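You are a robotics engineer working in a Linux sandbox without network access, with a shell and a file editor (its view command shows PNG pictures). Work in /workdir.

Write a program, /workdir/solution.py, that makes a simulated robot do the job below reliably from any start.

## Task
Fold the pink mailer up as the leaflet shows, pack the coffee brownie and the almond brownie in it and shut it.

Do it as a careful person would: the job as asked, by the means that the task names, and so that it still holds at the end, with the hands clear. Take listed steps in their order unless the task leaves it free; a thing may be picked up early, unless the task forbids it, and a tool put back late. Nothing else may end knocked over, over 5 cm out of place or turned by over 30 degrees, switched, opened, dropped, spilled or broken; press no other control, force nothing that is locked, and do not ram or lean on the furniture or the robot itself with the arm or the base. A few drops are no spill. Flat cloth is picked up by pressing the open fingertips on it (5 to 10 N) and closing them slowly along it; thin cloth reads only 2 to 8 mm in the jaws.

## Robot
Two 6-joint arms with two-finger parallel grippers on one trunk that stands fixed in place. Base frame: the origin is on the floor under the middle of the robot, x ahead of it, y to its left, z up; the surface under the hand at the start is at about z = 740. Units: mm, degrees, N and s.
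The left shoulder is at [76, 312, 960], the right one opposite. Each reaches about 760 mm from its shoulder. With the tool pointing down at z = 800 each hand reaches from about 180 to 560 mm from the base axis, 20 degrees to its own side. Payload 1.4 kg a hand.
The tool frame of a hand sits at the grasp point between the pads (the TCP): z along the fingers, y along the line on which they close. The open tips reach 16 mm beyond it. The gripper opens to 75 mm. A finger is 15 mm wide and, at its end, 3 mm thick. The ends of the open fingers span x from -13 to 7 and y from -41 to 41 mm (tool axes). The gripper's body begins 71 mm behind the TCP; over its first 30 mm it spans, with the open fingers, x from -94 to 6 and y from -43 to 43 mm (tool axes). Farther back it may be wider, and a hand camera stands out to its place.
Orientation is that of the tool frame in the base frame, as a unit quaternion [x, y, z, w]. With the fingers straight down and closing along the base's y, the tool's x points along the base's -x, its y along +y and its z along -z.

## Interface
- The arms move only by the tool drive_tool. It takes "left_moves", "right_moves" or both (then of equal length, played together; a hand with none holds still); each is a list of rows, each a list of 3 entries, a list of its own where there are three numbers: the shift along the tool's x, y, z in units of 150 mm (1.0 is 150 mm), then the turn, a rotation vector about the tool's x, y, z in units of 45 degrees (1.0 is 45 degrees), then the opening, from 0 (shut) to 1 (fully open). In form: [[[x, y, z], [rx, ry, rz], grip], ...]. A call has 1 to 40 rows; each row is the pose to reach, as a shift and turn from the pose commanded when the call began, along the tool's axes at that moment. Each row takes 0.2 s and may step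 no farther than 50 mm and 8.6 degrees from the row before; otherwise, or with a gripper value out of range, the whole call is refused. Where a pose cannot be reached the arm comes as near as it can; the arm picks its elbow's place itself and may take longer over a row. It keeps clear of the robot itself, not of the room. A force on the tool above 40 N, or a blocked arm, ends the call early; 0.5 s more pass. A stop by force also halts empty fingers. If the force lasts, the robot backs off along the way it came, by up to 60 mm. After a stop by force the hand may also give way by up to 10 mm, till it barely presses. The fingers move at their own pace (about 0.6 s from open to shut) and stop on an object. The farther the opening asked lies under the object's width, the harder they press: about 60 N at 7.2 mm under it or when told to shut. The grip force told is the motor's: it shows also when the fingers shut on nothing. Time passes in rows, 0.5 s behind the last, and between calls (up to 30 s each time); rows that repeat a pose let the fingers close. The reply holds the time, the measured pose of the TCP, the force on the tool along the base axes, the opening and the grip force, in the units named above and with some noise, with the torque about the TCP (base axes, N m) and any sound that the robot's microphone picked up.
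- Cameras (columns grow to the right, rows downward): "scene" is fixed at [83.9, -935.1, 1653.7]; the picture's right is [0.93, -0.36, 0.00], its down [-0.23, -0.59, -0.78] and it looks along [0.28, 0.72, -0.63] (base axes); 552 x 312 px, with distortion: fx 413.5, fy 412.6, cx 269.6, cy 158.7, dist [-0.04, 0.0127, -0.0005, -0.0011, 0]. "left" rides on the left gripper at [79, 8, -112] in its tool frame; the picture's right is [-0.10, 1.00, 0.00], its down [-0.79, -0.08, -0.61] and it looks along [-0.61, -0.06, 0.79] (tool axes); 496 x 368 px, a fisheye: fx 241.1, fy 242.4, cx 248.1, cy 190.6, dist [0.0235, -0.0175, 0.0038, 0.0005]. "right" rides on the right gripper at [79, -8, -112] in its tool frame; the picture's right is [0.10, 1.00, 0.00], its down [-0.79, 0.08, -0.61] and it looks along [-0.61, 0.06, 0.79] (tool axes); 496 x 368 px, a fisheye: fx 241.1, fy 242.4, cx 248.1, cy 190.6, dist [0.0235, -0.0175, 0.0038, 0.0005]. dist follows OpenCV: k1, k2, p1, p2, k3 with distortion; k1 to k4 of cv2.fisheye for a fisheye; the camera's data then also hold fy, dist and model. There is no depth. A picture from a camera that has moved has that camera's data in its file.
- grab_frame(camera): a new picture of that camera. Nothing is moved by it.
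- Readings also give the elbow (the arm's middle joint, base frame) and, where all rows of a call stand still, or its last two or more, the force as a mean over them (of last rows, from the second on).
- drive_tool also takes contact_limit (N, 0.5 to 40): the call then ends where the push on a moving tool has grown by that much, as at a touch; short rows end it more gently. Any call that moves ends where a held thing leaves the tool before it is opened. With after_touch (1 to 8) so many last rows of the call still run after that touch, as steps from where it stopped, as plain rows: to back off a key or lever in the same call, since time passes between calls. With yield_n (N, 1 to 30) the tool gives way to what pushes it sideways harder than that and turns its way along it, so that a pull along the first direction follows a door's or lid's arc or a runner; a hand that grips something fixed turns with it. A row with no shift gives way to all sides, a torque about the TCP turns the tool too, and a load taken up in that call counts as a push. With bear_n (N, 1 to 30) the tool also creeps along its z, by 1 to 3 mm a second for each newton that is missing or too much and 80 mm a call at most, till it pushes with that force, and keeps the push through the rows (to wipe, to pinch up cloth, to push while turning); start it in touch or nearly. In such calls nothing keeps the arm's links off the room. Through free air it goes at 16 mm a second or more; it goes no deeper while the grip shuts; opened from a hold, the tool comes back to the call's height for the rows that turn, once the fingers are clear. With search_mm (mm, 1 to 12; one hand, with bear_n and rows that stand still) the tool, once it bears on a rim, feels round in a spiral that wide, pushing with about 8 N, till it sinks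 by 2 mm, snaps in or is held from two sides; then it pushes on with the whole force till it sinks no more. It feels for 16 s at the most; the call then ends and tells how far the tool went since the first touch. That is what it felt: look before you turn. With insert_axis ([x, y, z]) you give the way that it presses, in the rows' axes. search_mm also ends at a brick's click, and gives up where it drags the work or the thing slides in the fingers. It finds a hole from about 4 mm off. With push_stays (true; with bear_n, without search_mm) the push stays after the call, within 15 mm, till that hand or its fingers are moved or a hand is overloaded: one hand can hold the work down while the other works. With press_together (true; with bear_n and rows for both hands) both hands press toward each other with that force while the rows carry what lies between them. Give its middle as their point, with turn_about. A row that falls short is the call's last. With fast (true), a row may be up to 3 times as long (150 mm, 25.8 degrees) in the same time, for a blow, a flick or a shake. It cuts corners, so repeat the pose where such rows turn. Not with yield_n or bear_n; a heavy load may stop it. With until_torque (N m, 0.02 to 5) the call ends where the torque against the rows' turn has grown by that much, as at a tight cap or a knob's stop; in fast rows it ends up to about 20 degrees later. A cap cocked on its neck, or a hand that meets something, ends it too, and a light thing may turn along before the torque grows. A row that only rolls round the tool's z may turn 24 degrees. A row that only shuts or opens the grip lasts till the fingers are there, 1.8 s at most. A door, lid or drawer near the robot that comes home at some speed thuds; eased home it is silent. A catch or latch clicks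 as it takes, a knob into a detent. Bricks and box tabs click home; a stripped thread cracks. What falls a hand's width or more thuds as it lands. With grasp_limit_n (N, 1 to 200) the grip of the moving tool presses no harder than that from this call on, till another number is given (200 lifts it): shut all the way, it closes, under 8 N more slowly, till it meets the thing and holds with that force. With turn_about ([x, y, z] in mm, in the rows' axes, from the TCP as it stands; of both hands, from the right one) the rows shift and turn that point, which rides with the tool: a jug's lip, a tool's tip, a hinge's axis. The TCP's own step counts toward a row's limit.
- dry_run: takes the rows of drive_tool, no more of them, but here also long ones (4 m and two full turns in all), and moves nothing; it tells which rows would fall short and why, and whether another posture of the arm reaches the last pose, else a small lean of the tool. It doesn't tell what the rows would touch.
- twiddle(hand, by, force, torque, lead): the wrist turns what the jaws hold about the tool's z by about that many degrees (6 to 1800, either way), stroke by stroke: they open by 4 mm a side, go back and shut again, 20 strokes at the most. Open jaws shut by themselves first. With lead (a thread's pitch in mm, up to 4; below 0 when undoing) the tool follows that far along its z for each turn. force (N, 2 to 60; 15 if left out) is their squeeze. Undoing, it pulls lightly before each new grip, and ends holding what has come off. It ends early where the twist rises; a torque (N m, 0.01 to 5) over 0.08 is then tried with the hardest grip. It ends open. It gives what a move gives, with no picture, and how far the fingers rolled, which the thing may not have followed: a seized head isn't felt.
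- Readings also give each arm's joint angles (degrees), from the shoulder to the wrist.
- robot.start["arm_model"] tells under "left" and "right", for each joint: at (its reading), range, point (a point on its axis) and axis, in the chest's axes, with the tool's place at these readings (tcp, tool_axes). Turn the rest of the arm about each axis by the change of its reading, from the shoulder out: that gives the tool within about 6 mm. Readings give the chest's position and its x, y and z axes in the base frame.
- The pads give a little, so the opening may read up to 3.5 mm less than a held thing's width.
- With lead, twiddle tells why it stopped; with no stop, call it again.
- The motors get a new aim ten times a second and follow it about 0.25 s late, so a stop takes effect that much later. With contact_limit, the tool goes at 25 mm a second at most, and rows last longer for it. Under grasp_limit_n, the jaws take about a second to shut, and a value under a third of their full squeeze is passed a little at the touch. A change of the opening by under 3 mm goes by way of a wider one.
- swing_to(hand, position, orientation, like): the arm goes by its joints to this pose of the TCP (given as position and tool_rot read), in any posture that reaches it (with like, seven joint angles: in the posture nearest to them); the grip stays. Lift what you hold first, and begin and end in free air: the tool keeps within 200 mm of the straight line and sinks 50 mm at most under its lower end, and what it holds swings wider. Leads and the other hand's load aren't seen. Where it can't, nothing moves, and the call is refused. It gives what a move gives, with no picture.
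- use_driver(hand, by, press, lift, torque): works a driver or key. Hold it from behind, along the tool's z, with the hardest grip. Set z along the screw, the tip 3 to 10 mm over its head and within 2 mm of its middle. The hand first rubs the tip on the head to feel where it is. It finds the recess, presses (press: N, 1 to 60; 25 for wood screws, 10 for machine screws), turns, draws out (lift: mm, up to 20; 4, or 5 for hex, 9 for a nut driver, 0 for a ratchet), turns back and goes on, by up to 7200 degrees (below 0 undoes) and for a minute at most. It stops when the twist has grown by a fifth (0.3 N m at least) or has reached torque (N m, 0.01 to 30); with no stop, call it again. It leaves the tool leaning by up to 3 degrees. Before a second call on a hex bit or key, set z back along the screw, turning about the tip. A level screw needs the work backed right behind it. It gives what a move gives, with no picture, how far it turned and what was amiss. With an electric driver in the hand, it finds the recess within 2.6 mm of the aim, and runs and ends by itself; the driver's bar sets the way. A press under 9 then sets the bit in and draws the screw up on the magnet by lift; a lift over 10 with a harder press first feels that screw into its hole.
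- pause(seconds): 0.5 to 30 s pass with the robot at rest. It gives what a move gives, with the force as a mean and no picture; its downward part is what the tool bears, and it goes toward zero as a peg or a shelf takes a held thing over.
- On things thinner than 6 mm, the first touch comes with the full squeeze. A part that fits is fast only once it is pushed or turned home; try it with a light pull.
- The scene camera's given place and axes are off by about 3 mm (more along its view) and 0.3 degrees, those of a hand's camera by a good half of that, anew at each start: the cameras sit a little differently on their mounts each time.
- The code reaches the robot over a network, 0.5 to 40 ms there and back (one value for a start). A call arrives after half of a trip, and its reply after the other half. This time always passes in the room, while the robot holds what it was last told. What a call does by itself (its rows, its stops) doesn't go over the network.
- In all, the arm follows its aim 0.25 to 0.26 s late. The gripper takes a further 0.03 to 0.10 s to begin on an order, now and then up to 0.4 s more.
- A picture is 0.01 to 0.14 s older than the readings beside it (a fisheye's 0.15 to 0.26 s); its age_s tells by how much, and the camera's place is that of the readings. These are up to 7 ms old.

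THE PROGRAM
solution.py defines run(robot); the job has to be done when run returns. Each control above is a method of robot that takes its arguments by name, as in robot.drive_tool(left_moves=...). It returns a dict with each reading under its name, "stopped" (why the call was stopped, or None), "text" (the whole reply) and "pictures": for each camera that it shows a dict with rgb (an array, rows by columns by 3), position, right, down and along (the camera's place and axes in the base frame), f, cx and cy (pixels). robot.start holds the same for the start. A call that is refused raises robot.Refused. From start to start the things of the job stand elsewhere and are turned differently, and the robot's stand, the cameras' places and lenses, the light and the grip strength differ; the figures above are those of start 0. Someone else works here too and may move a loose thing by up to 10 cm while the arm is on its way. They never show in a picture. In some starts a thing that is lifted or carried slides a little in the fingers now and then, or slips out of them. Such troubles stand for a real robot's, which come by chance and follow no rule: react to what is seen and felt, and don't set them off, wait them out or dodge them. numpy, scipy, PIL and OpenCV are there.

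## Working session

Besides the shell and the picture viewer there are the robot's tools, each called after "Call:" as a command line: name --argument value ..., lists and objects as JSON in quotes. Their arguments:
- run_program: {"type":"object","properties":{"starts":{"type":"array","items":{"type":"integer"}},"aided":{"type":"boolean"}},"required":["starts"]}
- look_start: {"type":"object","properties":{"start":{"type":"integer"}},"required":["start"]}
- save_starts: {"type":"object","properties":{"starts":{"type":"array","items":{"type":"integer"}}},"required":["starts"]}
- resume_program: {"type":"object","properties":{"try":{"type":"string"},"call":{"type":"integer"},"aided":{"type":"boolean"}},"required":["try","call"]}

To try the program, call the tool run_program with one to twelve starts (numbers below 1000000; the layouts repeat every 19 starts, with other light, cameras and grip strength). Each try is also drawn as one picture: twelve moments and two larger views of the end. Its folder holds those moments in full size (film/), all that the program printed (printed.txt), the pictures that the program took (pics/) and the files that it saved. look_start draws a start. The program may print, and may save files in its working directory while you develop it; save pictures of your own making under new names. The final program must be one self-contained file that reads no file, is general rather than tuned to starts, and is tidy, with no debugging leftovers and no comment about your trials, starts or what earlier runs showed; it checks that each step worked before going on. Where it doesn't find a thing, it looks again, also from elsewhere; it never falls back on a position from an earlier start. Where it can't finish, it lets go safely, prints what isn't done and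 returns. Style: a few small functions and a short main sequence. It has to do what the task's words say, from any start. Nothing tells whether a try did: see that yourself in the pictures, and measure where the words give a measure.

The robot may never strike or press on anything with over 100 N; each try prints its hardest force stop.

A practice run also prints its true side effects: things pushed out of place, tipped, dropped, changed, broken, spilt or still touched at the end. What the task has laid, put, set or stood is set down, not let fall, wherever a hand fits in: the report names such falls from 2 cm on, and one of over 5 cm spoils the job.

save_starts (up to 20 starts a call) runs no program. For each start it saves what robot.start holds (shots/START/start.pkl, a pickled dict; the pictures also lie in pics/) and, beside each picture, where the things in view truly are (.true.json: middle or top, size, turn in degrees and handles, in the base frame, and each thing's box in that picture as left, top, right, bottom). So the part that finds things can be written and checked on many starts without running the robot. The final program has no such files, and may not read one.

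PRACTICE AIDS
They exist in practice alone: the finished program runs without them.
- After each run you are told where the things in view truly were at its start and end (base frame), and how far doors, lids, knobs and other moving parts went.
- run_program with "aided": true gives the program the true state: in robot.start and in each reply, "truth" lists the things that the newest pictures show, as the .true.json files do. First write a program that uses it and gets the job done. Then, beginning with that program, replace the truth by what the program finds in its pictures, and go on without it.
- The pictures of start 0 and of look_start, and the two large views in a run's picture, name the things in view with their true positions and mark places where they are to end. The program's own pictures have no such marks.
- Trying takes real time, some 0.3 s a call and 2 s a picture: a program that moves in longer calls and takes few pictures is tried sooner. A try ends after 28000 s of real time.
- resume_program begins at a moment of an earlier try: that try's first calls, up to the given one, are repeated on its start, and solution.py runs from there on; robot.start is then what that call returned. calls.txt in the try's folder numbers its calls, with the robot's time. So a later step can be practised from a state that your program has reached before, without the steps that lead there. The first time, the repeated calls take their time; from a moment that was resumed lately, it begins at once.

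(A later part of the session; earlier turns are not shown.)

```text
truly, at the end (base frame, mm): pink mailer middle [450.0, 8.0, 741.0], turned -94.0 degrees; pink mailer left wall top middle [457.0, 102.0, 805.0], turned to 89.3 degrees (shut 90.0, open 0.0); pink mailer right wall top middle [443.0, -87.0, 805.0], turned to 80.8 degrees (shut 90.0, open 0.0); pink mailer left front ear middle [420.0, 105.0, 774.0], turned to 89.5 degrees (shut 90.0, open 0.0); pink mailer left lid wing middle [463.0, 94.0, 779.0], turned to 89.0 degrees (shut 90.0, open 0.0); pink mailer left outer wall middle [457.0, 106.0, 773.0], turned to 89.5 degrees (shut 90.0, open 0.0); pink mailer right lid wing middle [449.0, -80.0, 779.0], turned to 89.0 degrees (shut 90.0, open 0.0); pink mailer left inner wall middle [457.0, 99.0, 774.0], turned to 90.1 degrees (shut 90.0, open 0.0); pink mailer right outer wall middle [442.0, -91.0, 773.0], turned to 89.6 degrees (shut 90.0, open 0.0); pink mailer right front ear middle [406.0, -85.0, 774.0], turned to 89.5 degrees (shut 90.0, open 0.0); pink mailer right inner wall middle [443.0, -84.0, 775.0], turned to 98.5 degrees (shut 90.0, open 0.0); pink mailer lid middle [456.0, 7.0, 803.0], turned to 95.8 degrees (shut 90.0, open 0.0); pink mailer tuck flap middle [397.0, 12.0, 773.0], turned to 88.6 degrees (shut 90.0, open 0.0); pink mailer front wall middle [386.0, 12.0, 773.0], turned to 84.5 degrees (shut 90.0, open 0.0); pink mailer back wall middle [514.0, 3.0, 773.0], turned to 85.6 degrees (shut 90.0, open 0.0)
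truly, parts that move: pink mailer lid turns from 90 (shut) to 0 (open) degrees: -0 at the start, -16.5 to 96.6 on the way, 95.8 at the end; pink mailer tuck flap turns from 90 (shut) to 0 (open) degrees: -0 at the start, -4.1 to 150.8 on the way, 88.6 at the end; pink mailer right lid wing turns from 90 (shut) to 0 (open) degrees: 0 at the start, -3.9 to 95.2 on the way, 89 at the end; pink mailer left lid wing turns from 90 (shut) to 0 (open) degrees: 0 at the start, 0 to 92.5 on the way, 89 at the end; pink mailer back wall turns from 90 (shut) to 0 (open) degrees: -0 at the start, -0 to 135.6 on the way, 85.6 at the end; pink mailer right back ear turns from 90 (shut) to 0 (open) degrees: 0 at the start, -1.4 to 172 on the way, 89.5 at the end; pink mailer left back ear turns from 90 (shut) to 0 (open) degrees: 0 at the start, -1.4 to 172 on the way, 89.5 at the end; pink mailer right outer wall turns from 90 (shut) to 0 (open) degrees: -0 at the start, -0.1 to 90.5 on the way, 89.6 at the end

start 44: the program ran to its end; ended at 1116 s after 497 calls; force stops 0; side effects: none; picture: runs/054_start44/film.png
truly, at the start (base frame, mm): pink mailer middle [459.0, 5.0, 741.0], turned -90.0 degrees; coffee brownie middle [455.0, 380.0, 750.0], turned -159.0 degrees; pink mailer inside top [463.0, 5.0, 743.0], turned -90.0 degrees; almond brownie middle [607.0, -328.0, 750.0], turned -67.0 degrees; pink mailer right front ear middle [366.0, -117.0, 741.0], turned to -0.0 degrees (shut 90.0, open 0.0); pink mailer right wall top middle [458.0, -160.0, 741.0], turned to 0.0 degrees (shut 90.0, open 0.0); pink mailer right inner wall middle [458.0, -194.0, 741.0], turned to 0.0 degrees (shut 90.0, open 0.0); pink mailer right outer wall middle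 [458.0, -125.0, 741.0], turned to 0.0 degrees (shut 90.0, open 0.0); pink mailer left front ear middle [368.0, 128.0, 741.0], turned to -0.0 degrees (shut 90.0, open 0.0); pink mailer front wall middle [366.0, 6.0, 741.0], turned to 0.0 degrees (shut 90.0, open 0.0); pink mailer right back ear middle [550.0, -118.0, 741.0], turned to 0.0 degrees (shut 90.0, open 0.0); pink mailer left wall top middle [460.0, 170.0, 741.0], turned to 0.0 degrees (shut 90.0, open 0.0); pink mailer left inner wall middle [460.0, 204.0, 741.0], turned to 0.0 degrees (shut 90.0, open 0.0); pink mailer left outer wall middle [459.0, 135.0, 741.0], turned to 0.0 degrees (shut 90.0, open 0.0); pink mailer back wall middle [552.0, 5.0, 741.0], turned to -0.0 degrees (shut 90.0, open 0.0); pink mailer right lid wing middle [643.0, -106.0, 741.0], turned to 0.0 degrees (shut 90.0, open 0.0)
truly, at the end (base frame, mm): pink mailer middle [453.0, -8.0, 741.0], turned -96.0 degrees; pink mailer right wall top middle [443.0, -102.0, 805.0], turned to 82.7 degrees (shut 90.0, open 0.0); pink mailer left wall top middle [463.0, 87.0, 805.0], turned to 84.9 degrees (shut 90.0, open 0.0); pink mailer left front ear middle [426.0, 91.0, 774.0], turned to 89.5 degrees (shut 90.0, open 0.0); pink mailer right lid wing middle [447.0, -95.0, 779.0], turned to 89.0 degrees (shut 90.0, open 0.0); pink mailer right front ear middle [406.0, -98.0, 774.0], turned to 89.5 degrees (shut 90.0, open 0.0); pink mailer left lid wing middle [466.0, 79.0, 779.0], turned to 89.0 degrees (shut 90.0, open 0.0); pink mailer right outer wall middle [442.0, -106.0, 773.0], turned to 89.6 degrees (shut 90.0, open 0.0); pink mailer left outer wall middle [463.0, 90.0, 773.0], turned to 89.6 degrees (shut 90.0, open 0.0); pink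 mailer right inner wall middle [443.0, -99.0, 774.0], turned to 96.6 degrees (shut 90.0, open 0.0); pink mailer left inner wall middle [463.0, 83.0, 774.0], turned to 94.5 degrees (shut 90.0, open 0.0); pink mailer lid middle [457.0, -8.0, 802.0], turned to 94.3 degrees (shut 90.0, open 0.0); pink mailer tuck flap middle [398.0, -2.0, 772.0], turned to 88.1 degrees (shut 90.0, open 0.0); pink mailer front wall middle [388.0, -1.0, 773.0], turned to 84.2 degrees (shut 90.0, open 0.0); pink mailer back wall middle [515.0, -14.0, 773.0], turned to 87.8 degrees (shut 90.0, open 0.0)
truly, parts that move: pink mailer right front ear turns from 90 (shut) to 0 (open) degrees: -0 at the start, -13.7 to 172 on the way, 89.5 at the end; pink mailer right wall top turns from 90 (shut) to 0 (open) degrees: 0 at the start, -1.7 to 84.2 on the way, 82.7 at the end; pink mailer right inner wall turns from 90 (shut) to 0 (open) degrees: 0 at the start, 0 to 120.3 on the way, 96.6 at the end; pink mailer right outer wall turns from 90 (shut) to 0 (open) degrees: 0 at the start, -0.1 to 90.4 on the way, 89.6 at the end; pink mailer left front ear turns from 90 (shut) to 0 (open) degrees: -0 at the start, -13.7 to 170.7 on the way, 89.5 at the end; pink mailer front wall turns from 90 (shut) to 0 (open) degrees: 0 at the start, -0.3 to 141.6 on the way, 84.2 at the end; pink mailer right back ear turns from 90 (shut) to 0 (open) degrees: 0 at the start, -2.1 to 172 on the way, 89.5 at the end; pink mailer left wall top turns from 90 (shut) to 0 (open) degrees: 0 at the start, -1.8 to 85.7 on the way, 84.9 at the end

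start 45: the program ran to its end; ended at 1102 s after 500 calls; force stops 0; side effects: none; picture: runs/054_start45/film.png
truly, at the start (base frame, mm): pink mailer middle [331.0, 7.0, 741.0], turned -101.0 degrees; coffee brownie middle [500.0, 230.0, 750.0], turned -65.0 degrees; pink mailer inside top [335.0, 6.0, 743.0], turned -101.0 degrees; almond brownie middle [292.0, -304.0, 750.0], turned -6.0 degrees; pink mailer right wall top middle [300.0, -155.0, 741.0], turned to 0.0 degrees (shut 90.0, open 0.0); pink mailer right outer wall middle [307.0, -120.0, 741.0], turned to 0.0 degrees (shut 90.0, open 0.0); pink mailer right inner wall middle [294.0, -188.0, 741.0], turned to 0.0 degrees (shut 90.0, open 0.0); pink mailer right front ear middle [218.0, -96.0, 741.0], turned to -0.0 degrees (shut 90.0, open 0.0); pink mailer right back ear middle [398.0, -130.0, 741.0], turned to 0.0 degrees (shut 90.0, open 0.0); pink mailer front wall middle [240.0, 25.0, 741.0], turned to 0.0 degrees (shut 90.0, open 0.0); pink mailer back wall middle [423.0, -10.0, 741.0], turned to -0.0 degrees (shut 90.0, open 0.0); pink mailer right lid wing middle [493.0, -136.0, 741.0], turned to 0.0 degrees (shut 90.0, open 0.0); pink mailer lid middle [513.0, -28.0, 741.0], turned to -0.0 degrees (shut 90.0, open 0.0); pink mailer left outer wall middle [356.0, 135.0, 741.0], turned to 0.0 degrees (shut 90.0, open 0.0); pink mailer left inner wall middle [369.0, 203.0, 741.0], turned to 0.0 degrees (shut 90.0, open 0.0); pink mailer left front ear middle [264.0, 145.0, 741.0], turned to -0.0 degrees (shut 90.0, open 0.0)
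truly, at the end (base frame, mm): pink mailer left wall top middle [451.0, 98.0, 805.0], turned to 90.0 degrees (shut 90.0, open 0.0); pink mailer right wall top middle [458.0, -93.0, 805.0], turned to 78.4 degrees (shut 90.0, open 0.0); pink mailer left lid wing middle [451.0, 90.0, 779.0], turned to 89.0 degrees (shut 90.0, open 0.0); pink mailer left outer wall middle [451.0, 101.0, 773.0], turned to 89.6 degrees (shut 90.0, open 0.0); pink mailer left inner wall middle [451.0, 94.0, 774.0], turned to 89.4 degrees (shut 90.0, open 0.0); pink mailer right lid wing middle [457.0, -85.0, 779.0], turned to 89.0 degrees (shut 90.0, open 0.0); pink mailer right outer wall middle [458.0, -96.0, 773.0], turned to 89.7 degrees (shut 90.0, open 0.0); pink mailer right inner wall middle [458.0, -89.0, 775.0], turned to 100.8 degrees (shut 90.0, open 0.0); pink mailer lid middle [455.0, 2.0, 803.0], turned to 90.3 degrees (shut 90.0, open 0.0); pink mailer tuck flap middle [396.0, 0.0, 773.0], turned to 89.8 degrees (shut 90.0, open 0.0); pink mailer front wall middle [390.0, 0.0, 773.0], turned to 84.6 degrees (shut 90.0, open 0.0); pink mailer back wall middle [515.0, 4.0, 773.0], turned to 91.2 degrees (shut 90.0, open 0.0); leaflet middle [736.0, 12.0, 873.0], turned -93.0 degrees
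truly, parts that move: pink mailer right wall top turns from 90 (shut) to 0 (open) degrees: 0 at the start, -1.3 to 81.9 on the way, 78.4 at the end; pink mailer right outer wall turns from 90 (shut) to 0 (open) degrees: 0 at the start, -0.1 to 90.5 on the way, 89.7 at the end; pink mailer right inner wall turns from 90 (shut) to 0 (open) degrees: 0 at the start, 0 to 140.2 on the way, 100.8 at the end; pink mailer right front ear turns from 90 (shut) to 0 (open) degrees: -0 at the start, -9.9 to 172 on the way, 89.5 at the end; pink mailer right back ear turns from 90 (shut) to 0 (open) degrees: 0 at the start, -2 to 172 on the way, 89.6 at the end; pink mailer front wall turns from 90 (shut) to 0 (open) degrees: 0 at the start, 0 to 139.8 on the way, 84.6 at the end; pink mailer back wall turns from 90 (shut) to 0 (open) degrees: -0 at the start, -0 to 136.3 on the way, 91.2 at the end; pink mailer right lid wing turns from 90 (shut) to 0 (open) degrees: 0 at the start, -2.1 to 93.4 on the way, 89 at the end

start 46: the program ran to its end; ended at 1066 s after 471 calls; force stops 0; side effects: none; picture: runs/054_start46/film.png
truly, at the start (base frame, mm): pink mailer middle [425.0, 100.0, 741.0], turned -96.0 degrees; coffee brownie middle [547.0, 496.0, 750.0], turned -178.0 degrees; pink mailer inside top [429.0, 99.0, 743.0], turned -96.0 degrees; almond brownie middle [453.0, -261.0, 750.0], turned 38.0 degrees; pink mailer left inner wall middle [445.0, 298.0, 741.0], turned to 0.0 degrees (shut 90.0, open 0.0); pink mailer left front ear middle [346.0, 231.0, 741.0], turned to -0.0 degrees (shut 90.0, open 0.0); pink mailer left wall top middle [442.0, 264.0, 741.0], turned to 0.0 degrees (shut 90.0, open 0.0); pink mailer right inner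 wall middle [404.0, -98.0, 741.0], turned to 0.0 degrees (shut 90.0, open 0.0); pink mailer left outer wall middle [438.0, 229.0, 741.0], turned to 0.0 degrees (shut 90.0, open 0.0); pink mailer right wall top middle [407.0, -64.0, 741.0], turned to 0.0 degrees (shut 90.0, open 0.0)
truly, at the end (base frame, mm): pink mailer right wall top middle [449.0, -122.0, 805.0], turned to 77.4 degrees (shut 90.0, open 0.0); pink mailer left wall top middle [464.0, 68.0, 805.0], turned to 77.9 degrees (shut 90.0, open 0.0); pink mailer right lid wing middle [451.0, -114.0, 779.0], turned to 89.0 degrees (shut 90.0, open 0.0); pink mailer right front ear middle [411.0, -119.0, 775.0], turned to 89.6 degrees (shut 90.0, open 0.0); pink mailer right outer wall middle [448.0, -125.0, 773.0], turned to 89.7 degrees (shut 90.0, open 0.0); pink mailer right inner wall middle [449.0, -118.0, 775.0], turned to 101.8 degrees (shut 90.0, open 0.0); pink mailer left front ear middle [427.0, 71.0, 775.0], turned to 89.6 degrees (shut 90.0, open 0.0); pink mailer left lid wing middle [465.0, 60.0, 779.0], turned to 89.1 degrees (shut 90.0, open 0.0); pink mailer left outer wall middle [464.0, 71.0, 773.0], turned to 89.7 degrees (shut 90.0, open 0.0); pink mailer left inner wall middle [464.0, 64.0, 775.0], turned to 101.3 degrees (shut 90.0, open 0.0); pink mailer lid middle [458.0, -27.0, 802.0], turned to 92.0 degrees (shut 90.0, open 0.0); pink mailer front wall middle [392.0, -22.0, 773.0], turned to 83.6 degrees (shut 90.0, open 0.0); pink mailer back wall middle [518.0, -32.0, 773.0], turned to 90.2 degrees (shut 90.0, open 0.0); leaflet middle [844.0, 140.0, 873.0], turned -91.0 degrees
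truly, parts that move: pink mailer left inner wall turns from 90 (shut) to 0 (open) degrees: 0 at the start, 0 to 118.4 on the way, 101.3 at the end; pink mailer left front ear turns from 90 (shut) to 0 (open) degrees: -0 at the start, -11.7 to 171.6 on the way, 89.6 at the end; pink mailer left wall top turns from 90 (shut) to 0 (open) degrees: 0 at the start, -1.3 to 79.5 on the way, 77.9 at the end; pink mailer right inner wall turns from 90 (shut) to 0 (open) degrees: 0 at the start, 0 to 139.4 on the way, 101.8 at the end; pink mailer left outer wall turns from 90 (shut) to 0 (open) degrees: 0 at the start, -0.1 to 90.7 on the way, 89.7 at the end; pink mailer right wall top turns from 90 (shut) to 0 (open) degrees: 0 at the start, -1.7 to 80.3 on the way, 77.4 at the end; pink mailer front wall turns from 90 (shut) to 0 (open) degrees: 0 at the start, 0 to 140.6 on the way, 83.6 at the end; pink mailer left back ear turns from 90 (shut) to 0 (open) degrees: 0 at the start, -1.1 to 162.8 on the way, 89.6 at the end

start 47: the program ran to its end; ended at 1330 s after 665 calls; force stops 0; side effects: none; picture: runs/054_start47/film.png
truly, at the start (base frame, mm): pink mailer middle [249.0, 32.0, 741.0], turned -97.0 degrees; coffee brownie middle [300.0, 433.0, 750.0], turned 175.0 degrees; pink mailer inside top [253.0, 32.0, 743.0], turned -97.0 degrees; almond brownie middle [431.0, -300.0, 750.0], turned 26.0 degrees; pink mailer right back ear middle [326.0, -100.0, 741.0], turned to 0.0 degrees (shut 90.0, open 0.0); pink mailer left back ear middle [354.0, 143.0, 741.0], turned to 0.0 degrees (shut 90.0, open 0.0); pink mailer left wall top middle [268.0, 196.0, 741.0], turned to 0.0 degrees (shut 90.0, open 0.0); pink mailer right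 outer wall middle [234.0, -97.0, 741.0], turned to 0.0 degrees (shut 90.0, open 0.0); pink mailer left inner wall middle [272.0, 230.0, 741.0], turned to 0.0 degrees (shut 90.0, open 0.0); pink mailer left outer wall middle [264.0, 162.0, 741.0], turned to 0.0 degrees (shut 90.0, open 0.0); pink mailer right wall top middle [230.0, -131.0, 741.0], turned to 0.0 degrees (shut 90.0, open 0.0); pink mailer right lid wing middle [420.0, -99.0, 741.0], turned to 0.0 degrees (shut 90.0, open 0.0); pink mailer back wall middle [342.0, 22.0, 741.0], turned to -0.0 degrees (shut 90.0, open 0.0); pink mailer right inner wall middle [226.0, -165.0, 741.0], turned to 0.0 degrees (shut 90.0, open 0.0); pink mailer left lid wing middle [446.0, 121.0, 741.0], turned to 0.0 degrees (shut 90.0, open 0.0); pink mailer lid middle [432.0, 11.0, 741.0], turned to -0.0 degrees (shut 90.0, open 0.0)
truly, at the end (base frame, mm): pink mailer right wall top middle [445.0, -93.0, 805.0], turned to 79.9 degrees (shut 90.0, open 0.0); pink mailer left wall top middle [448.0, 97.0, 805.0], turned to 89.3 degrees (shut 90.0, open 0.0); pink mailer right lid wing middle [448.0, -86.0, 779.0], turned to 89.0 degrees (shut 90.0, open 0.0); pink mailer right outer wall middle [445.0, -97.0, 773.0], turned to 89.6 degrees (shut 90.0, open 0.0); pink mailer right inner wall middle [445.0, -90.0, 775.0], turned to 99.4 degrees (shut 90.0, open 0.0); pink mailer left lid wing middle [451.0, 89.0, 779.0], turned to 89.0 degrees (shut 90.0, open 0.0); pink mailer left outer wall middle [448.0, 100.0, 773.0], turned to 89.5 degrees (shut 90.0, open 0.0); pink mailer left inner wall middle [448.0, 93.0, 774.0], turned to 90.1 degrees (shut 90.0, open 0.0); pink mailer lid middle [450.0, 2.0, 802.0], turned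 to 93.5 degrees (shut 90.0, open 0.0); pink mailer tuck flap middle [391.0, 3.0, 772.0], turned to 90.2 degrees (shut 90.0, open 0.0); pink mailer front wall middle [382.0, 3.0, 773.0], turned to 84.5 degrees (shut 90.0, open 0.0); pink mailer back wall middle [509.0, 1.0, 773.0], turned to 88.6 degrees (shut 90.0, open 0.0); leaflet middle [691.0, 82.0, 873.0], turned -92.0 degrees
truly, parts that move: pink mailer right back ear turns from 90 (shut) to 0 (open) degrees: 0 at the start, -1.6 to 172 on the way, 89.5 at the end; pink mailer left back ear turns from 90 (shut) to 0 (open) degrees: 0 at the start, -1.3 to 166 on the way, 89.5 at the end; pink mailer left wall top turns from 90 (shut) to 0 (open) degrees: 0 at the start, -1.5 to 89.9 on the way, 89.3 at the end; pink mailer right outer wall turns from 90 (shut) to 0 (open) degrees: 0 at the start, -0.1 to 90.5 on the way, 89.6 at the end; pink mailer left inner wall turns from 90 (shut) to 0 (open) degrees: 0 at the start, 0 to 110.5 on the way, 90.1 at the end; pink mailer left outer wall turns from 90 (shut) to 0 (open) degrees: 0 at the start, -0.1 to 90.8 on the way, 89.5 at the end; pink mailer right wall top turns from 90 (shut) to 0 (open) degrees: 0 at the start, -1.5 to 80.6 on the way, 79.9 at the end; pink mailer right lid wing turns from 90 (shut) to 0 (open) degrees: 0 at the start, -1.1 to 94.5 on the way, 89 at the end

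start 48: the program ran to its end; ended at 1043 s after 453 calls; force stops 2, the hardest at 40 N; side effects: none; picture: runs/054_start48/film.png
truly, at the start (base frame, mm): pink mailer middle [333.0, 102.0, 741.0], turned -88.0 degrees; coffee brownie middle [358.0, 381.0, 750.0], turned 171.0 degrees; pink mailer inside top [337.0, 102.0, 743.0], turned -88.0 degrees; almond brownie middle [562.0, -213.0, 750.0], turned 58.0 degrees; pink mailer left wall top middle [328.0, 267.0, 741.0], turned to 0.0 degrees (shut 90.0, open 0.0); pink mailer left inner wall middle [327.0, 301.0, 741.0], turned to 0.0 degrees (shut 90.0, open 0.0); pink mailer left outer wall middle [329.0, 232.0, 741.0], turned to 0.0 degrees (shut 90.0, open 0.0); pink mailer left front ear middle [237.0, 222.0, 741.0], turned to -0.0 degrees (shut 90.0, open 0.0); pink mailer left back ear middle [421.0, 227.0, 741.0], turned to 0.0 degrees (shut 90.0, open 0.0); pink mailer front wall middle [240.0, 100.0, 741.0], turned to 0.0 degrees (shut 90.0, open 0.0); pink mailer back wall middle [426.0, 105.0, 741.0], turned to -0.0 degrees (shut 90.0, open 0.0); pink mailer left lid wing middle [515.0, 218.0, 741.0], turned to 0.0 degrees (shut 90.0, open 0.0); pink mailer lid middle [517.0, 108.0, 741.0], turned to -0.0 degrees (shut 90.0, open 0.0); pink mailer right front ear middle [245.0, -23.0, 741.0], turned to -0.0 degrees (shut 90.0, open 0.0); pink mailer right outer wall middle [337.0, -28.0, 741.0], turned to 0.0 degrees (shut 90.0, open 0.0); pink mailer right back ear middle [428.0, -17.0, 741.0], turned to 0.0 degrees (shut 90.0, open 0.0)
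truly, at the end (base frame, mm): pink mailer left wall top middle [447.0, 102.0, 804.0], turned to 93.0 degrees (shut 90.0, open 0.0); pink mailer right wall top middle [437.0, -89.0, 805.0], turned to 85.2 degrees (shut 90.0, open 0.0); pink mailer left lid wing middle [446.0, 94.0, 779.0], turned to 89.0 degrees (shut 90.0, open 0.0); pink mailer left outer wall middle [447.0, 105.0, 773.0], turned to 89.6 degrees (shut 90.0, open 0.0); pink mailer left inner wall middle [446.0, 98.0, 773.0], turned to 86.4 degrees (shut 90.0, open 0.0); pink mailer right lid wing middle [438.0, -81.0, 779.0], turned to 89.0 degrees (shut 90.0, open 0.0); pink mailer right outer wall middle [437.0, -92.0, 773.0], turned to 89.6 degrees (shut 90.0, open 0.0); pink mailer right inner wall middle [438.0, -85.0, 774.0], turned to 94.2 degrees (shut 90.0, open 0.0); pink mailer lid middle [442.0, 7.0, 803.0], turned to 90.3 degrees (shut 90.0, open 0.0); pink mailer tuck flap middle [384.0, 9.0, 773.0], turned to 92.0 degrees (shut 90.0, open 0.0); pink mailer front wall middle [378.0, 10.0, 773.0], turned to 85.9 degrees (shut 90.0, open 0.0); pink mailer back wall middle [503.0, 4.0, 773.0], turned to 91.2 degrees (shut 90.0, open 0.0); leaflet middle [756.0, 115.0, 873.0], turned -87.0 degrees
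truly, parts that move: pink mailer left wall top turns from 90 (shut) to 0 (open) degrees: 0 at the start, -1.5 to 94.1 on the way, 93 at the end; pink mailer left inner wall turns from 90 (shut) to 0 (open) degrees: 0 at the start, 0 to 110.6 on the way, 86.4 at the end; pink mailer left outer wall turns from 90 (shut) to 0 (open) degrees: 0 at the start, -0.1 to 90.6 on the way, 89.6 at the end; pink mailer left front ear turns from 90 (shut) to 0 (open) degrees: -0 at the start, -11.2 to 165.3 on the way, 89.5 at the end; pink mailer left back ear turns from 90 (shut) to 0 (open) degrees: 0 at the start, -1.3 to 167.6 on the way, 89.6 at the end; pink mailer front wall turns from 90 (shut) to 0 (open) degrees: 0 at the start, 0 to 140.4 on the way, 85.9 at the end; pink mailer back wall turns from 90 (shut) to 0 (open) degrees: -0 at the start, -0 to 135.8 on the way, 91.2 at the end; pink mailer left lid wing turns from 90 (shut) to 0 (open) degrees: 0 at the start, 0 to 91.8 on the way, 89 at the end

start 49: the program ran to its end; ended at 625 s after 299 calls; force stops 0; side effects: none; picture: runs/054_start49/film.png
truly, at the start (base frame, mm): pink mailer middle [362.0, -17.0, 741.0], turned -96.0 degrees; coffee brownie middle [528.0, 272.0, 750.0], turned 90.0 degrees; pink mailer inside top [366.0, -17.0, 743.0], turned -96.0 degrees; almond brownie middle [318.0, -287.0, 750.0], turned -1.0 degrees; pink mailer right wall top middle [345.0, -181.0, 741.0], turned to 0.0 degrees (shut 90.0, open 0.0); pink mailer right inner wall middle [341.0, -215.0, 741.0], turned to 0.0 degrees (shut 90.0, open 0.0); pink mailer right outer wall middle [348.0, -146.0, 741.0], turned to 0.0 degrees (shut 90.0, open 0.0); pink mailer right back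 ear middle [440.0, -148.0, 741.0], turned to 0.0 degrees (shut 90.0, open 0.0); pink mailer right front ear middle [258.0, -129.0, 741.0], turned to -0.0 degrees (shut 90.0, open 0.0); pink mailer right lid wing middle [535.0, -146.0, 741.0], turned to 0.0 degrees (shut 90.0, open 0.0); pink mailer back wall middle [454.0, -26.0, 741.0], turned to -0.0 degrees (shut 90.0, open 0.0); pink mailer front wall middle [269.0, -7.0, 741.0], turned to 0.0 degrees (shut 90.0, open 0.0); pink mailer lid middle [545.0, -36.0, 741.0], turned to -0.0 degrees (shut 90.0, open 0.0); pink mailer left outer wall middle [375.0, 113.0, 741.0], turned to 0.0 degrees (shut 90.0, open 0.0); pink mailer left back ear middle [465.0, 96.0, 741.0], turned to 0.0 degrees (shut 90.0, open 0.0); pink mailer left front ear middle [283.0, 115.0, 741.0], turned to -0.0 degrees (shut 90.0, open 0.0)
truly, at the end (base frame, mm): pink mailer middle [435.0, -2.0, 741.0], turned -92.0 degrees; coffee brownie middle [390.0, 441.0, 750.0], turned 0.0 degrees; pink mailer inside top [439.0, -2.0, 743.0], turned -92.0 degrees; almond brownie middle [390.0, -444.0, 750.0], turned 0.0 degrees; pink mailer right lid wing middle [549.0, -116.0, 852.0], turned to 1.2 degrees (shut 90.0, open 0.0); pink mailer left lid wing middle [557.0, 104.0, 852.0], turned to 0.0 degrees (shut 90.0, open 0.0); pink mailer right back ear middle [505.0, -127.0, 769.0], turned to 1.0 degrees (shut 90.0, open 0.0); pink mailer left back ear middle [515.0, 118.0, 768.0], turned to -1.1 degrees (shut 90.0, open 0.0); pink mailer left inner wall middle [442.0, 197.0, 748.0], turned to 13.3 degrees (shut 90.0, open 0.0); pink mailer right inner wall middle [428.0, -200.0, 749.0], turned to 14.9 degrees (shut 90.0, open 0.0); pink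 mailer left wall top middle [440.0, 163.0, 742.0], turned to -1.1 degrees (shut 90.0, open 0.0); pink mailer right wall top middle [429.0, -167.0, 742.0], turned to -1.1 degrees (shut 90.0, open 0.0); pink mailer left outer wall middle [439.0, 128.0, 742.0], turned to 0.1 degrees (shut 90.0, open 0.0); pink mailer right outer wall middle [430.0, -132.0, 742.0], turned to 0.3 degrees (shut 90.0, open 0.0); pink mailer tuck flap middle [593.0, -7.0, 929.0], turned to -0.0 degrees (shut 90.0, open 0.0); pink mailer lid middle [552.0, -6.0, 851.0], turned to 0.1 degrees (shut 90.0, open 0.0)
truly, parts that move: pink mailer right wall top turns from 90 (shut) to 0 (open) degrees: 0 at the start, -3.8 to 0.7 on the way, -1.1 at the end; pink mailer right inner wall turns from 90 (shut) to 0 (open) degrees: 0 at the start, 0 to 14.9 on the way, 14.9 at the end; pink mailer right outer wall turns from 90 (shut) to 0 (open) degrees: 0 at the start, -0.4 to 0.6 on the way, 0.3 at the end; pink mailer right back ear turns from 90 (shut) to 0 (open) degrees: 0 at the start, -1.5 to 5.9 on the way, 1 at the end; pink mailer right front ear turns from 90 (shut) to 0 (open) degrees: -0 at the start, -0 to 0.2 on the way, 0.2 at the end; pink mailer right lid wing turns from 90 (shut) to 0 (open) degrees: 0 at the start, 0 to 1.5 on the way, 1.2 at the end; pink mailer back wall turns from 90 (shut) to 0 (open) degrees: -0 at the start, -0 to 135.7 on the way, 62.7 at the end; pink mailer front wall turns from 90 (shut) to 0 (open) degrees: 0 at the start, 0 to 1.1 on the way, 0 at the end
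NotDone('step loosen_front did not bend the card far enough')
```

```bash
cd /workdir/runs; for s in 38 39 40 41 42 43 44 45 46 47 48 49; do echo "== $s: $(tail -2 054_start$s/log.txt | cut -c1-200 | tr '\n' '|')"; done; grep -c . 054_start39/log.txt; cut -c1-220 054_start39/log.txt | head -120
```

```text
== 38: FAILED NotDone('the almond brownie is not in the box') @ pack:1384<pack_both:1645<steps:1816|wall 1824 sim 1093.0|
== 39: FAILED NotDone('the mailer could not be slid into place') @ bring:966<begin_back:1570<steps:1816|wall 719 sim 403.5|
== 40: == checkpoint end call 503 t=1125.3|wall 2088 sim 1125.3|
== 41: == checkpoint end call 491 t=1091.7|wall 1909 sim 1091.7|
== 42: == checkpoint end call 509 t=1127.4|wall 2033 sim 1127.4|
== 43: == checkpoint end call 645 t=1356.7|wall 2443 sim 1356.7|
== 44: == checkpoint end call 497 t=1116.3|wall 1941 sim 1116.3|
== 45: == checkpoint end call 500 t=1102.4|wall 1950 sim 1102.4|
== 46: == checkpoint end call 471 t=1066.0|wall 2005 sim 1066.0|
== 47: == checkpoint end call 665 t=1329.9|wall 2301 sim 1329.9|
== 48: == checkpoint end call 453 t=1043.4|wall 1836 sim 1043.4|
== 49: FAILED NotDone('step loosen_front did not bend the card far enough') @ bend:1553<raise_front:1589<steps:1816|wall 1081 sim 624.7|
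68
== checkpoint calibrate call 0 t=0.0
#5 fit 0.97 at (495,29,150) 
#5 almond true None got [ 457. -309.  140.] mark 0.25
#5 coffee true None got [477. 359.  51.] mark 0.33
   . 373/420; l 2; 469/494; l 5; 494/521; l 7; 404/431; l 8; 499/534; l 15; 302/317; l 22; 425/459; l 24; 344/363; l 28; 384/419; l 33; 481/501; r 1; 427/459; r 3; 471/507; r 4; 379/400; r 7; 497/543; r 9; 256/278; r 16;
#81 fit 0.97 at (495,29,150) 
#81 almond true None got [ 457. -309.  140.] mark 0.25
#81 coffee true None got [477. 359.  51.] mark 0.33
== checkpoint clear_table call 81 t=157.9
#85 almond true None got [ 459.  -319.   138.5] mark 0.38
#88 almond true None got [ 460. -317.  137.] mark 0.39
#90 gripped:  | r tip(-140,317,9) off(0,-1,0) F(0,0,0) g40
#91 lifted:  | r tip(-139,318,22) off(1,-1,-2) F(0,0,2) g40
#93 down:  | r tip(-135,467,9) off(3,1,0) F(0,0,-2) g40
#97 almond true None got [ 382.  -445.     1.5] mark 0.39
#101 coffee true None got [476.  364.   55.5] mark 0.72
#104 coffee true None got [475.  362.   55.5] mark 0.69
#106 gripped:  | l tip(182,-280,7) off(1,0,-2) F(0,0,1) g40
#107 lifted:  | l tip(182,-279,22) off(1,1,-2) F(0,0,2) g40
#109 down:  | l tip(302,-306,7) off(2,2,-2) F(0,0,-1) g40
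#113 coffee true None got [383. 444.   0.] mark 0.7
#119 fit 0.98 at (495,29,150) 
== checkpoint begin_back call 119 t=247.4
#122 slid 1/19:  | l tip(26,-101,3) off(-1,1,1) F(2,1,-5) g0 | r tip(-20,116,4) off(3,0,1) F(-3,0,-6) g0
#123 slid 5/19:  | l tip(51,-86,4) off(0,-1,1) F(2,1,-5) g0 | r tip(-51,115,4) off(-3,-1,1) F(-2,0,-5) g0
#124 slid 9/19:  | l tip(72,-65,4) off(-1,-1,1) F(1,2,-5) g0 | r tip(-66,111,4) off(2,1,1) F(-3,-1,-6) g0
#125 slid 13/19:  | l tip(92,-36,4) off(1,2,1) F(1,2,-5) g0 | r tip(-87,100,4) off(-2,0,1) F(-2,-2,-5) g0
#126 slid 17/19:  | l tip(98,-23,4) off(-2,-1,1) F(1,2,-5) g0 | r tip(-95,93,4) off(-2,-1,1) F(-2,-2,-5) g0
#132 fit 0.97 at (498,14,173) 
#135 slid 1/16:  | l tip(-3,-109,3) off(0,-1,1) F(2,0,-6) g0 | r tip(16,114,3) off(2,-1,1) F(-3,1,-5) g0
#136 slid 5/16:  | l tip(24,-103,4) off(-2,-1,1) F(2,1,-5) g0 | r tip(-5,119,3) off(1,-1,0) F(-3,0,-5) g0
#137 slid 9/16:  | l tip(53,-91,4) off(-1,1,1) F(2,1,-5) g0 | r tip(-25,119,4) off(0,0,1) F(-3,0,-5) g0
#138 slid 13/16:  | l tip(74,-79,4) off(0,2,1) F(2,1,-5) g0 | r tip(-40,115,4) off(-2,0,1) F(-3,-1,-5) g0
#144 fit 0.97 at (508,9,-172) 
#147 slid 1/14:  | l tip(-26,-107,3) off(-1,0,1) F(2,0,-6) g0 | r tip(39,107,3) off(2,0,1) F(-2,1,-6) g0
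#148 slid 5/14:  | l tip(4,-108,4) off(-2,0,1) F(3,0,-5) g0 | r tip(22,114,4) off(1,-1,1) F(-3,1,-6) g0
#149 slid 9/14:  | l tip(38,-106,3) off(3,0,0) F(2,1,-6) g0 | r tip(1,116,4) off(-2,-1,1) F(-3,0,-5) g0
#150 slid 13/14:  | l tip(42,-104,4) off(-1,0,1) F(2,1,-5) g0 | r tip(-1,116,4) off(0,0,1) F(-3,0,-5) g0
#156 fit 0.98 at (512,8,-156) 
#159 slid 1/29:  | l tip(-67,-83,3) off(-1,-1,1) F(2,-1,-6) g0 | r tip(95,70,3) off(-1,-1,1) F(1,2,-5) g0
#160 slid 5/29:  | l tip(-37,-99,3) off(1,1,0) F(2,-1,-5) g0 | r tip(98,78,3) off(-1,0,0) F(1,2,-5) g0
#161 slid 9/29:  | l tip(-8,-114,4) off(1,1,1) F(2,-1,-5) g0 | r tip(99,83,4) off(0,1,1) F(0,2,-5) g0
#162 slid 13/29:  | l tip(21,-128,4) off(-1,0,1) F(2,-1,-5) g0 | r tip(98,84,4) off(0,0,1) F(-1,1,-5) g0
#163 slid 17/29:  | l tip(55,-138,4) off(-1,-1,1) F(2,0,-6) g0 | r tip(96,80,4) off(-2,-3,0) F(-1,-1,-5) g0
#164 slid 21/29:  | l tip(85,-145,4) off(-2,0,1) F(2,0,-5) g0 | r tip(94,79,3) off(-1,0,0) F(-1,-2,-5) g0
#165 slid 25/29:  | l tip(116,-151,1) off(-4,-1,-2) F(3,0,-3) g0
#166 slid 29/29:  | l tip(119,-151,1) off(0,-1,-2) F(3,0,-4) g0 | r tip(92,75,4) off(-1,2,1) F(-1,-3,-5) g0
#172 fit 0.98 at (460,16,-129) 
#175 slid 1/17:  | l tip(-87,-65,3) off(-1,0,2) F(2,-2,-6) g0 | r tip(107,45,3) off(-1,-1,0) F(1,2,-5) g0
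#176 slid 5/17:  | l tip(-62,-90,4) off(1,-1,1) F(2,-1,-6) g0 | r tip(111,52,3) off(-1,0,1) F(1,2,-5) g0
#177 slid 9/17:  | l tip(-39,-108,4) off(-2,2,1) F(2,-1,-5) g0 | r tip(113,57,3) off(0,2,0) F(0,2,-5) g0
#178 slid 13/17:  | l tip(-13,-130,4) off(0,0,1) F(2,-1,-6) g0 | r tip(110,57,4) off(-1,1,0) F(-1,0,-5) g0
#184 fit 0.98 at (428,8,-111) 
#187 slid 1/10:  | l tip(-100,-48,4) off(-3,1,2) F(2,-2,-6) g0 | r tip(112,27,3) off(0,0,0) F(1,2,-5) g0
#188 slid 5/10:  | l tip(-84,-73,4) off(-1,0,1) F(2,-2,-6) g0 | r tip(115,32,3) off(-1,0,0) F(1,2,-5) g0
#189 slid 9/10:  | l tip(-79,-79,4) off(0,0,1) F(2,-2,-6) g0
#195 fit 0.98 at (419,3,-105) 
#198 slid 1/7:  | l tip(-105,-42,3) off(-3,3,1) F(1,-2,-6) g0 | r tip(112,20,3) off(1,1,0) F(1,1,-5) g0
#199 slid 5/7:  | l tip(-99,-58,4) off(-1,-1,1) F(2,-2,-6) g0
#205 fit 0.98 at (415,2,-102) 
#208 slid 1/6:  | l tip(-106,-40,4) off(-1,1,2) F(1,-2,-6) g0 | r tip(113,17,3) off(2,1,0) F(1,1,-5) g0
#209 slid 5/6:  | l tip(-103,-45,4) off(-1,1,1) F(1,-2,-5) g0
#215 fit 0.98 at (412,3,-102) 
#218 slid 1/6:  | l tip(-107,-35,4) off(-2,2,2) F(1,-2,-6) g0
#219 slid 5/6:  | l tip(-104,-41,4) off(-2,1,1) F(2,-2,-5) g0
#225 fit 0.98 at (411,3,-100) 
FAILED NotDone('the mailer could not be slid into place') @ bring:966<begin_back:1570<steps:1816
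wall 719 sim 403.5
```

```bash
cd /workdir/runs; sed -n '/checkpoint raise_front/,$p' 054_start49/log.txt | cut -c1-220; echo; sed -n '/checkpoint pack_both/,$p' 054_start38/log.txt | cut -c1-220
```

```text
== checkpoint raise_front call 177 t=370.6
#181 slid 1/10:  | l tip(-132,10,3) off(-2,-6,0) F(0,3,-6) g0 | r tip(127,21,3) off(3,-10,1) F(-1,4,-7) g0
#182 slid 5/10:  | l tip(-133,43,4) off(0,4,1) F(0,3,-5) g0 | r tip(117,72,4) off(-5,10,1) F(0,2,-4) g0
#183 slid 9/10:  | l tip(-133,47,4) off(0,3,1) F(0,2,-5) g0 | r tip(117,75,4) off(-4,6,1) F(1,2,-4) g0
#184 slid 13/10: 
#185 slid 17/10: 
#186 slid 21/10:  | r tip(118,74,3) off(-4,5,0) F(2,0,-4) g0
#187 slid 25/10: 
#188 slid 29/10: 
#194 fit 0.99 at (423,-2,-93) B=68 Lid=-4
#198 slid 1/4:  | l tip(-132,4,4) off(-1,1,1) F(-1,2,-5) g0 | r tip(127,12,3) off(4,-6,1) F(-1,3,-7) g0
#199 slid 5/4:  | l tip(-132,6,4) off(-2,2,1) F(0,2,-5) g0 | r tip(126,18,4) off(1,-2,1) F(-1,4,-6) g0
#205 fit 0.99 at (432,0,-92) B=68 Lid=-4
#209 squeezed:  | l tip(-166,-15,0) off(-2,-2,-2) F(0,0,-17) g59
#210 roll 45:  | l tip(-167,-15,-1) off(2,-1,-2) F(0,0,-15) g54
#213 opened:  | l tip(-148,-21,81) off(1,5,3) F(0,0,-1) g72
#218 fit 0.98 at (432,2,-92) B=68 Lid=-4 Li=10
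#222 squeezed:  | r tip(169,-17,-1) off(5,-4,-3) F(-1,0,-17) g59
#223 roll 45:  | r tip(169,-16,-2) off(-1,-1,-3) F(0,0,-15) g55
#226 opened:  | r tip(146,-23,81) off(-3,4,3) F(0,0,-1) g72
#231 fit 0.98 at (432,4,-92) B=68 Lid=-5 Ri=11 Li=10
#236 squeezed:  | r tip(63,-65,-2) off(3,-8,-3) F(0,1,-19) g56
#237 roll 41:  | r tip(61,-63,-2) off(2,2,-2) F(0,0,-16) g53
#240 opened:  | r tip(72,-41,79) off(-5,2,3) F(1,0,-1) g72
#245 fit 0.98 at (432,3,-92) B=67 Lid=-4 Ri=11 Li=10
#249 squeezed:  | r tip(61,-64,-1) off(1,-7,-2) F(0,1,-18) g56
#250 roll 41:  | r tip(61,-62,-2) off(1,1,-2) F(0,0,-16) g53
#253 opened:  | r tip(71,-40,79) off(-6,3,3) F(1,0,-1) g72
#258 fit 0.98 at (432,3,-92) B=65 Lid=-3 Ri=11 Li=10
#262 squeezed:  | r tip(65,-64,-2) off(5,-8,-4) F(-1,1,-18) g56
#263 roll 41:  | r tip(63,-63,-2) off(4,2,-2) F(-1,0,-16) g53
#266 opened:  | r tip(74,-41,79) off(-3,2,3) F(0,0,-1) g72
#271 fit 0.98 at (430,1,-92) F=2 B=65 Lid=-3 Ri=11 Li=10
#277 squeezed:  | r tip(60,-65,-1) off(0,-7,-2) F(0,1,-18) g56
#278 roll 41:  | r tip(60,-63,-2) off(2,2,-3) F(0,0,-16) g53
#281 opened:  | r tip(74,-41,77) off(-3,2,1) F(0,0,0) g72
#286 fit 0.98 at (428,2,-92) F=-1 B=64 Lid=-2 Ri=12 Li=10
#290 squeezed:  | r tip(64,-65,-2) off(4,-8,-3) F(0,1,-19) g57
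#291 roll 41:  | r tip(63,-62,-2) off(2,1,-2) F(0,0,-16) g53
#294 opened:  | r tip(73,-42,78) off(-4,1,3) F(0,0,-1) g72
#299 fit 0.98 at (428,0,-92) F=2 B=64 Lid=-2 Ri=13 Li=10
FAILED NotDone('step loosen_front did not bend the card far enough') @ bend:1553<raise_front:1589<steps:1816
wall 1081 sim 624.7

== checkpoint pack_both call 390 t=889.0
#395 almond true None got [ 381. -444.    0.] mark 0.39
#398 almond true None got [ 380.  -444.     1.5] mark 0.3
#400 gripped:  | r tip(435,-50,9) off(1,1,0) F(0,0,0) g0
#401 lifted:  | r tip(437,-45,30) off(3,7,7) F(0,0,-3) g0
#407 fit 0.98 at (446,-12,-93) F=88 B=86 Lid=-3 Rfe=90 Rbe=90 Ro=90 Rr=90 Ri=90 Lfe=90 Lbe=90 Lo=90 Lr=90 Li=90
#414 almond true None got [ 347. -415.   13.] almond area 0; mark 0.22
#420 almond true None got [ 340.  -409.    18.5] mark 0.19
#422 gripped:  | r tip(401,-84,10) off(-1,2,1) F(0,0,0) g20
#423 lifted:  | r tip(400,-88,23) off(-1,0,-1) F(0,0,2) g20
#429 fit 0.97 at (446,-13,-92) F=88 B=85 Lid=-2 Rfe=90 Rbe=90 Ro=90 Rr=90 Ri=90 Lfe=90 Lbe=90 Lo=90 Lr=90 Li=90
#436 almond true None got [ 345. -408.   29.] almond area 0; mark 0.23
#439 almond true None got [ 347.  -404.     1.5] mark 0.17
#442 almond true None got [ 341. -404.   37.] mark 0.17
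#446 almond true None got [ 347.  -402.     1.5] mark 0.18
#451 fit 0.97 at (445,-13,-93) F=88 B=84 Lid=-1 Rfe=90 Rbe=90 Ro=90 Rr=90 Ri=90 Lfe=90 Lbe=90 Lo=90 Lr=90 Li=90
#458 almond true None got [ 344. -407.   30.] almond area 0; mark 0.24
#461 almond true None got [ 337. -403.   40.] mark 0.16
#463 gripped:  | r tip(395,-89,9) off(0,0,0) F(0,0,0) g20
#464 lifted:  | r tip(395,-88,25) off(0,2,1) F(0,0,0) g20
#470 fit 0.97 at (444,-12,-93) F=88 B=84 Lid=-1 Rfe=90 Rbe=90 Ro=90 Rr=90 Ri=90 Lfe=90 Lbe=90 Lo=90 Lr=90 Li=90
#477 almond true None got [ 345. -399.   39.] almond area 0; mark 0.26
#481 almond true None got [ 337. -398.   60.] mark 0.15
#485 almond true None got [ 334. -410.   23.] mark 0.19
#489 almond true None got [ 347. -395.   60.] mark 0.17
#494 fit 0.98 at (445,-12,-93) F=88 B=85 Lid=-2 Rfe=90 Rbe=90 Ro=90 Rr=90 Ri=90 Lfe=90 Lbe=90 Lo=90 Lr=90 Li=90
FAILED NotDone('the almond brownie is not in the box') @ pack:1384<pack_both:1645<steps:1816
wall 1824 sim 1093.0
```

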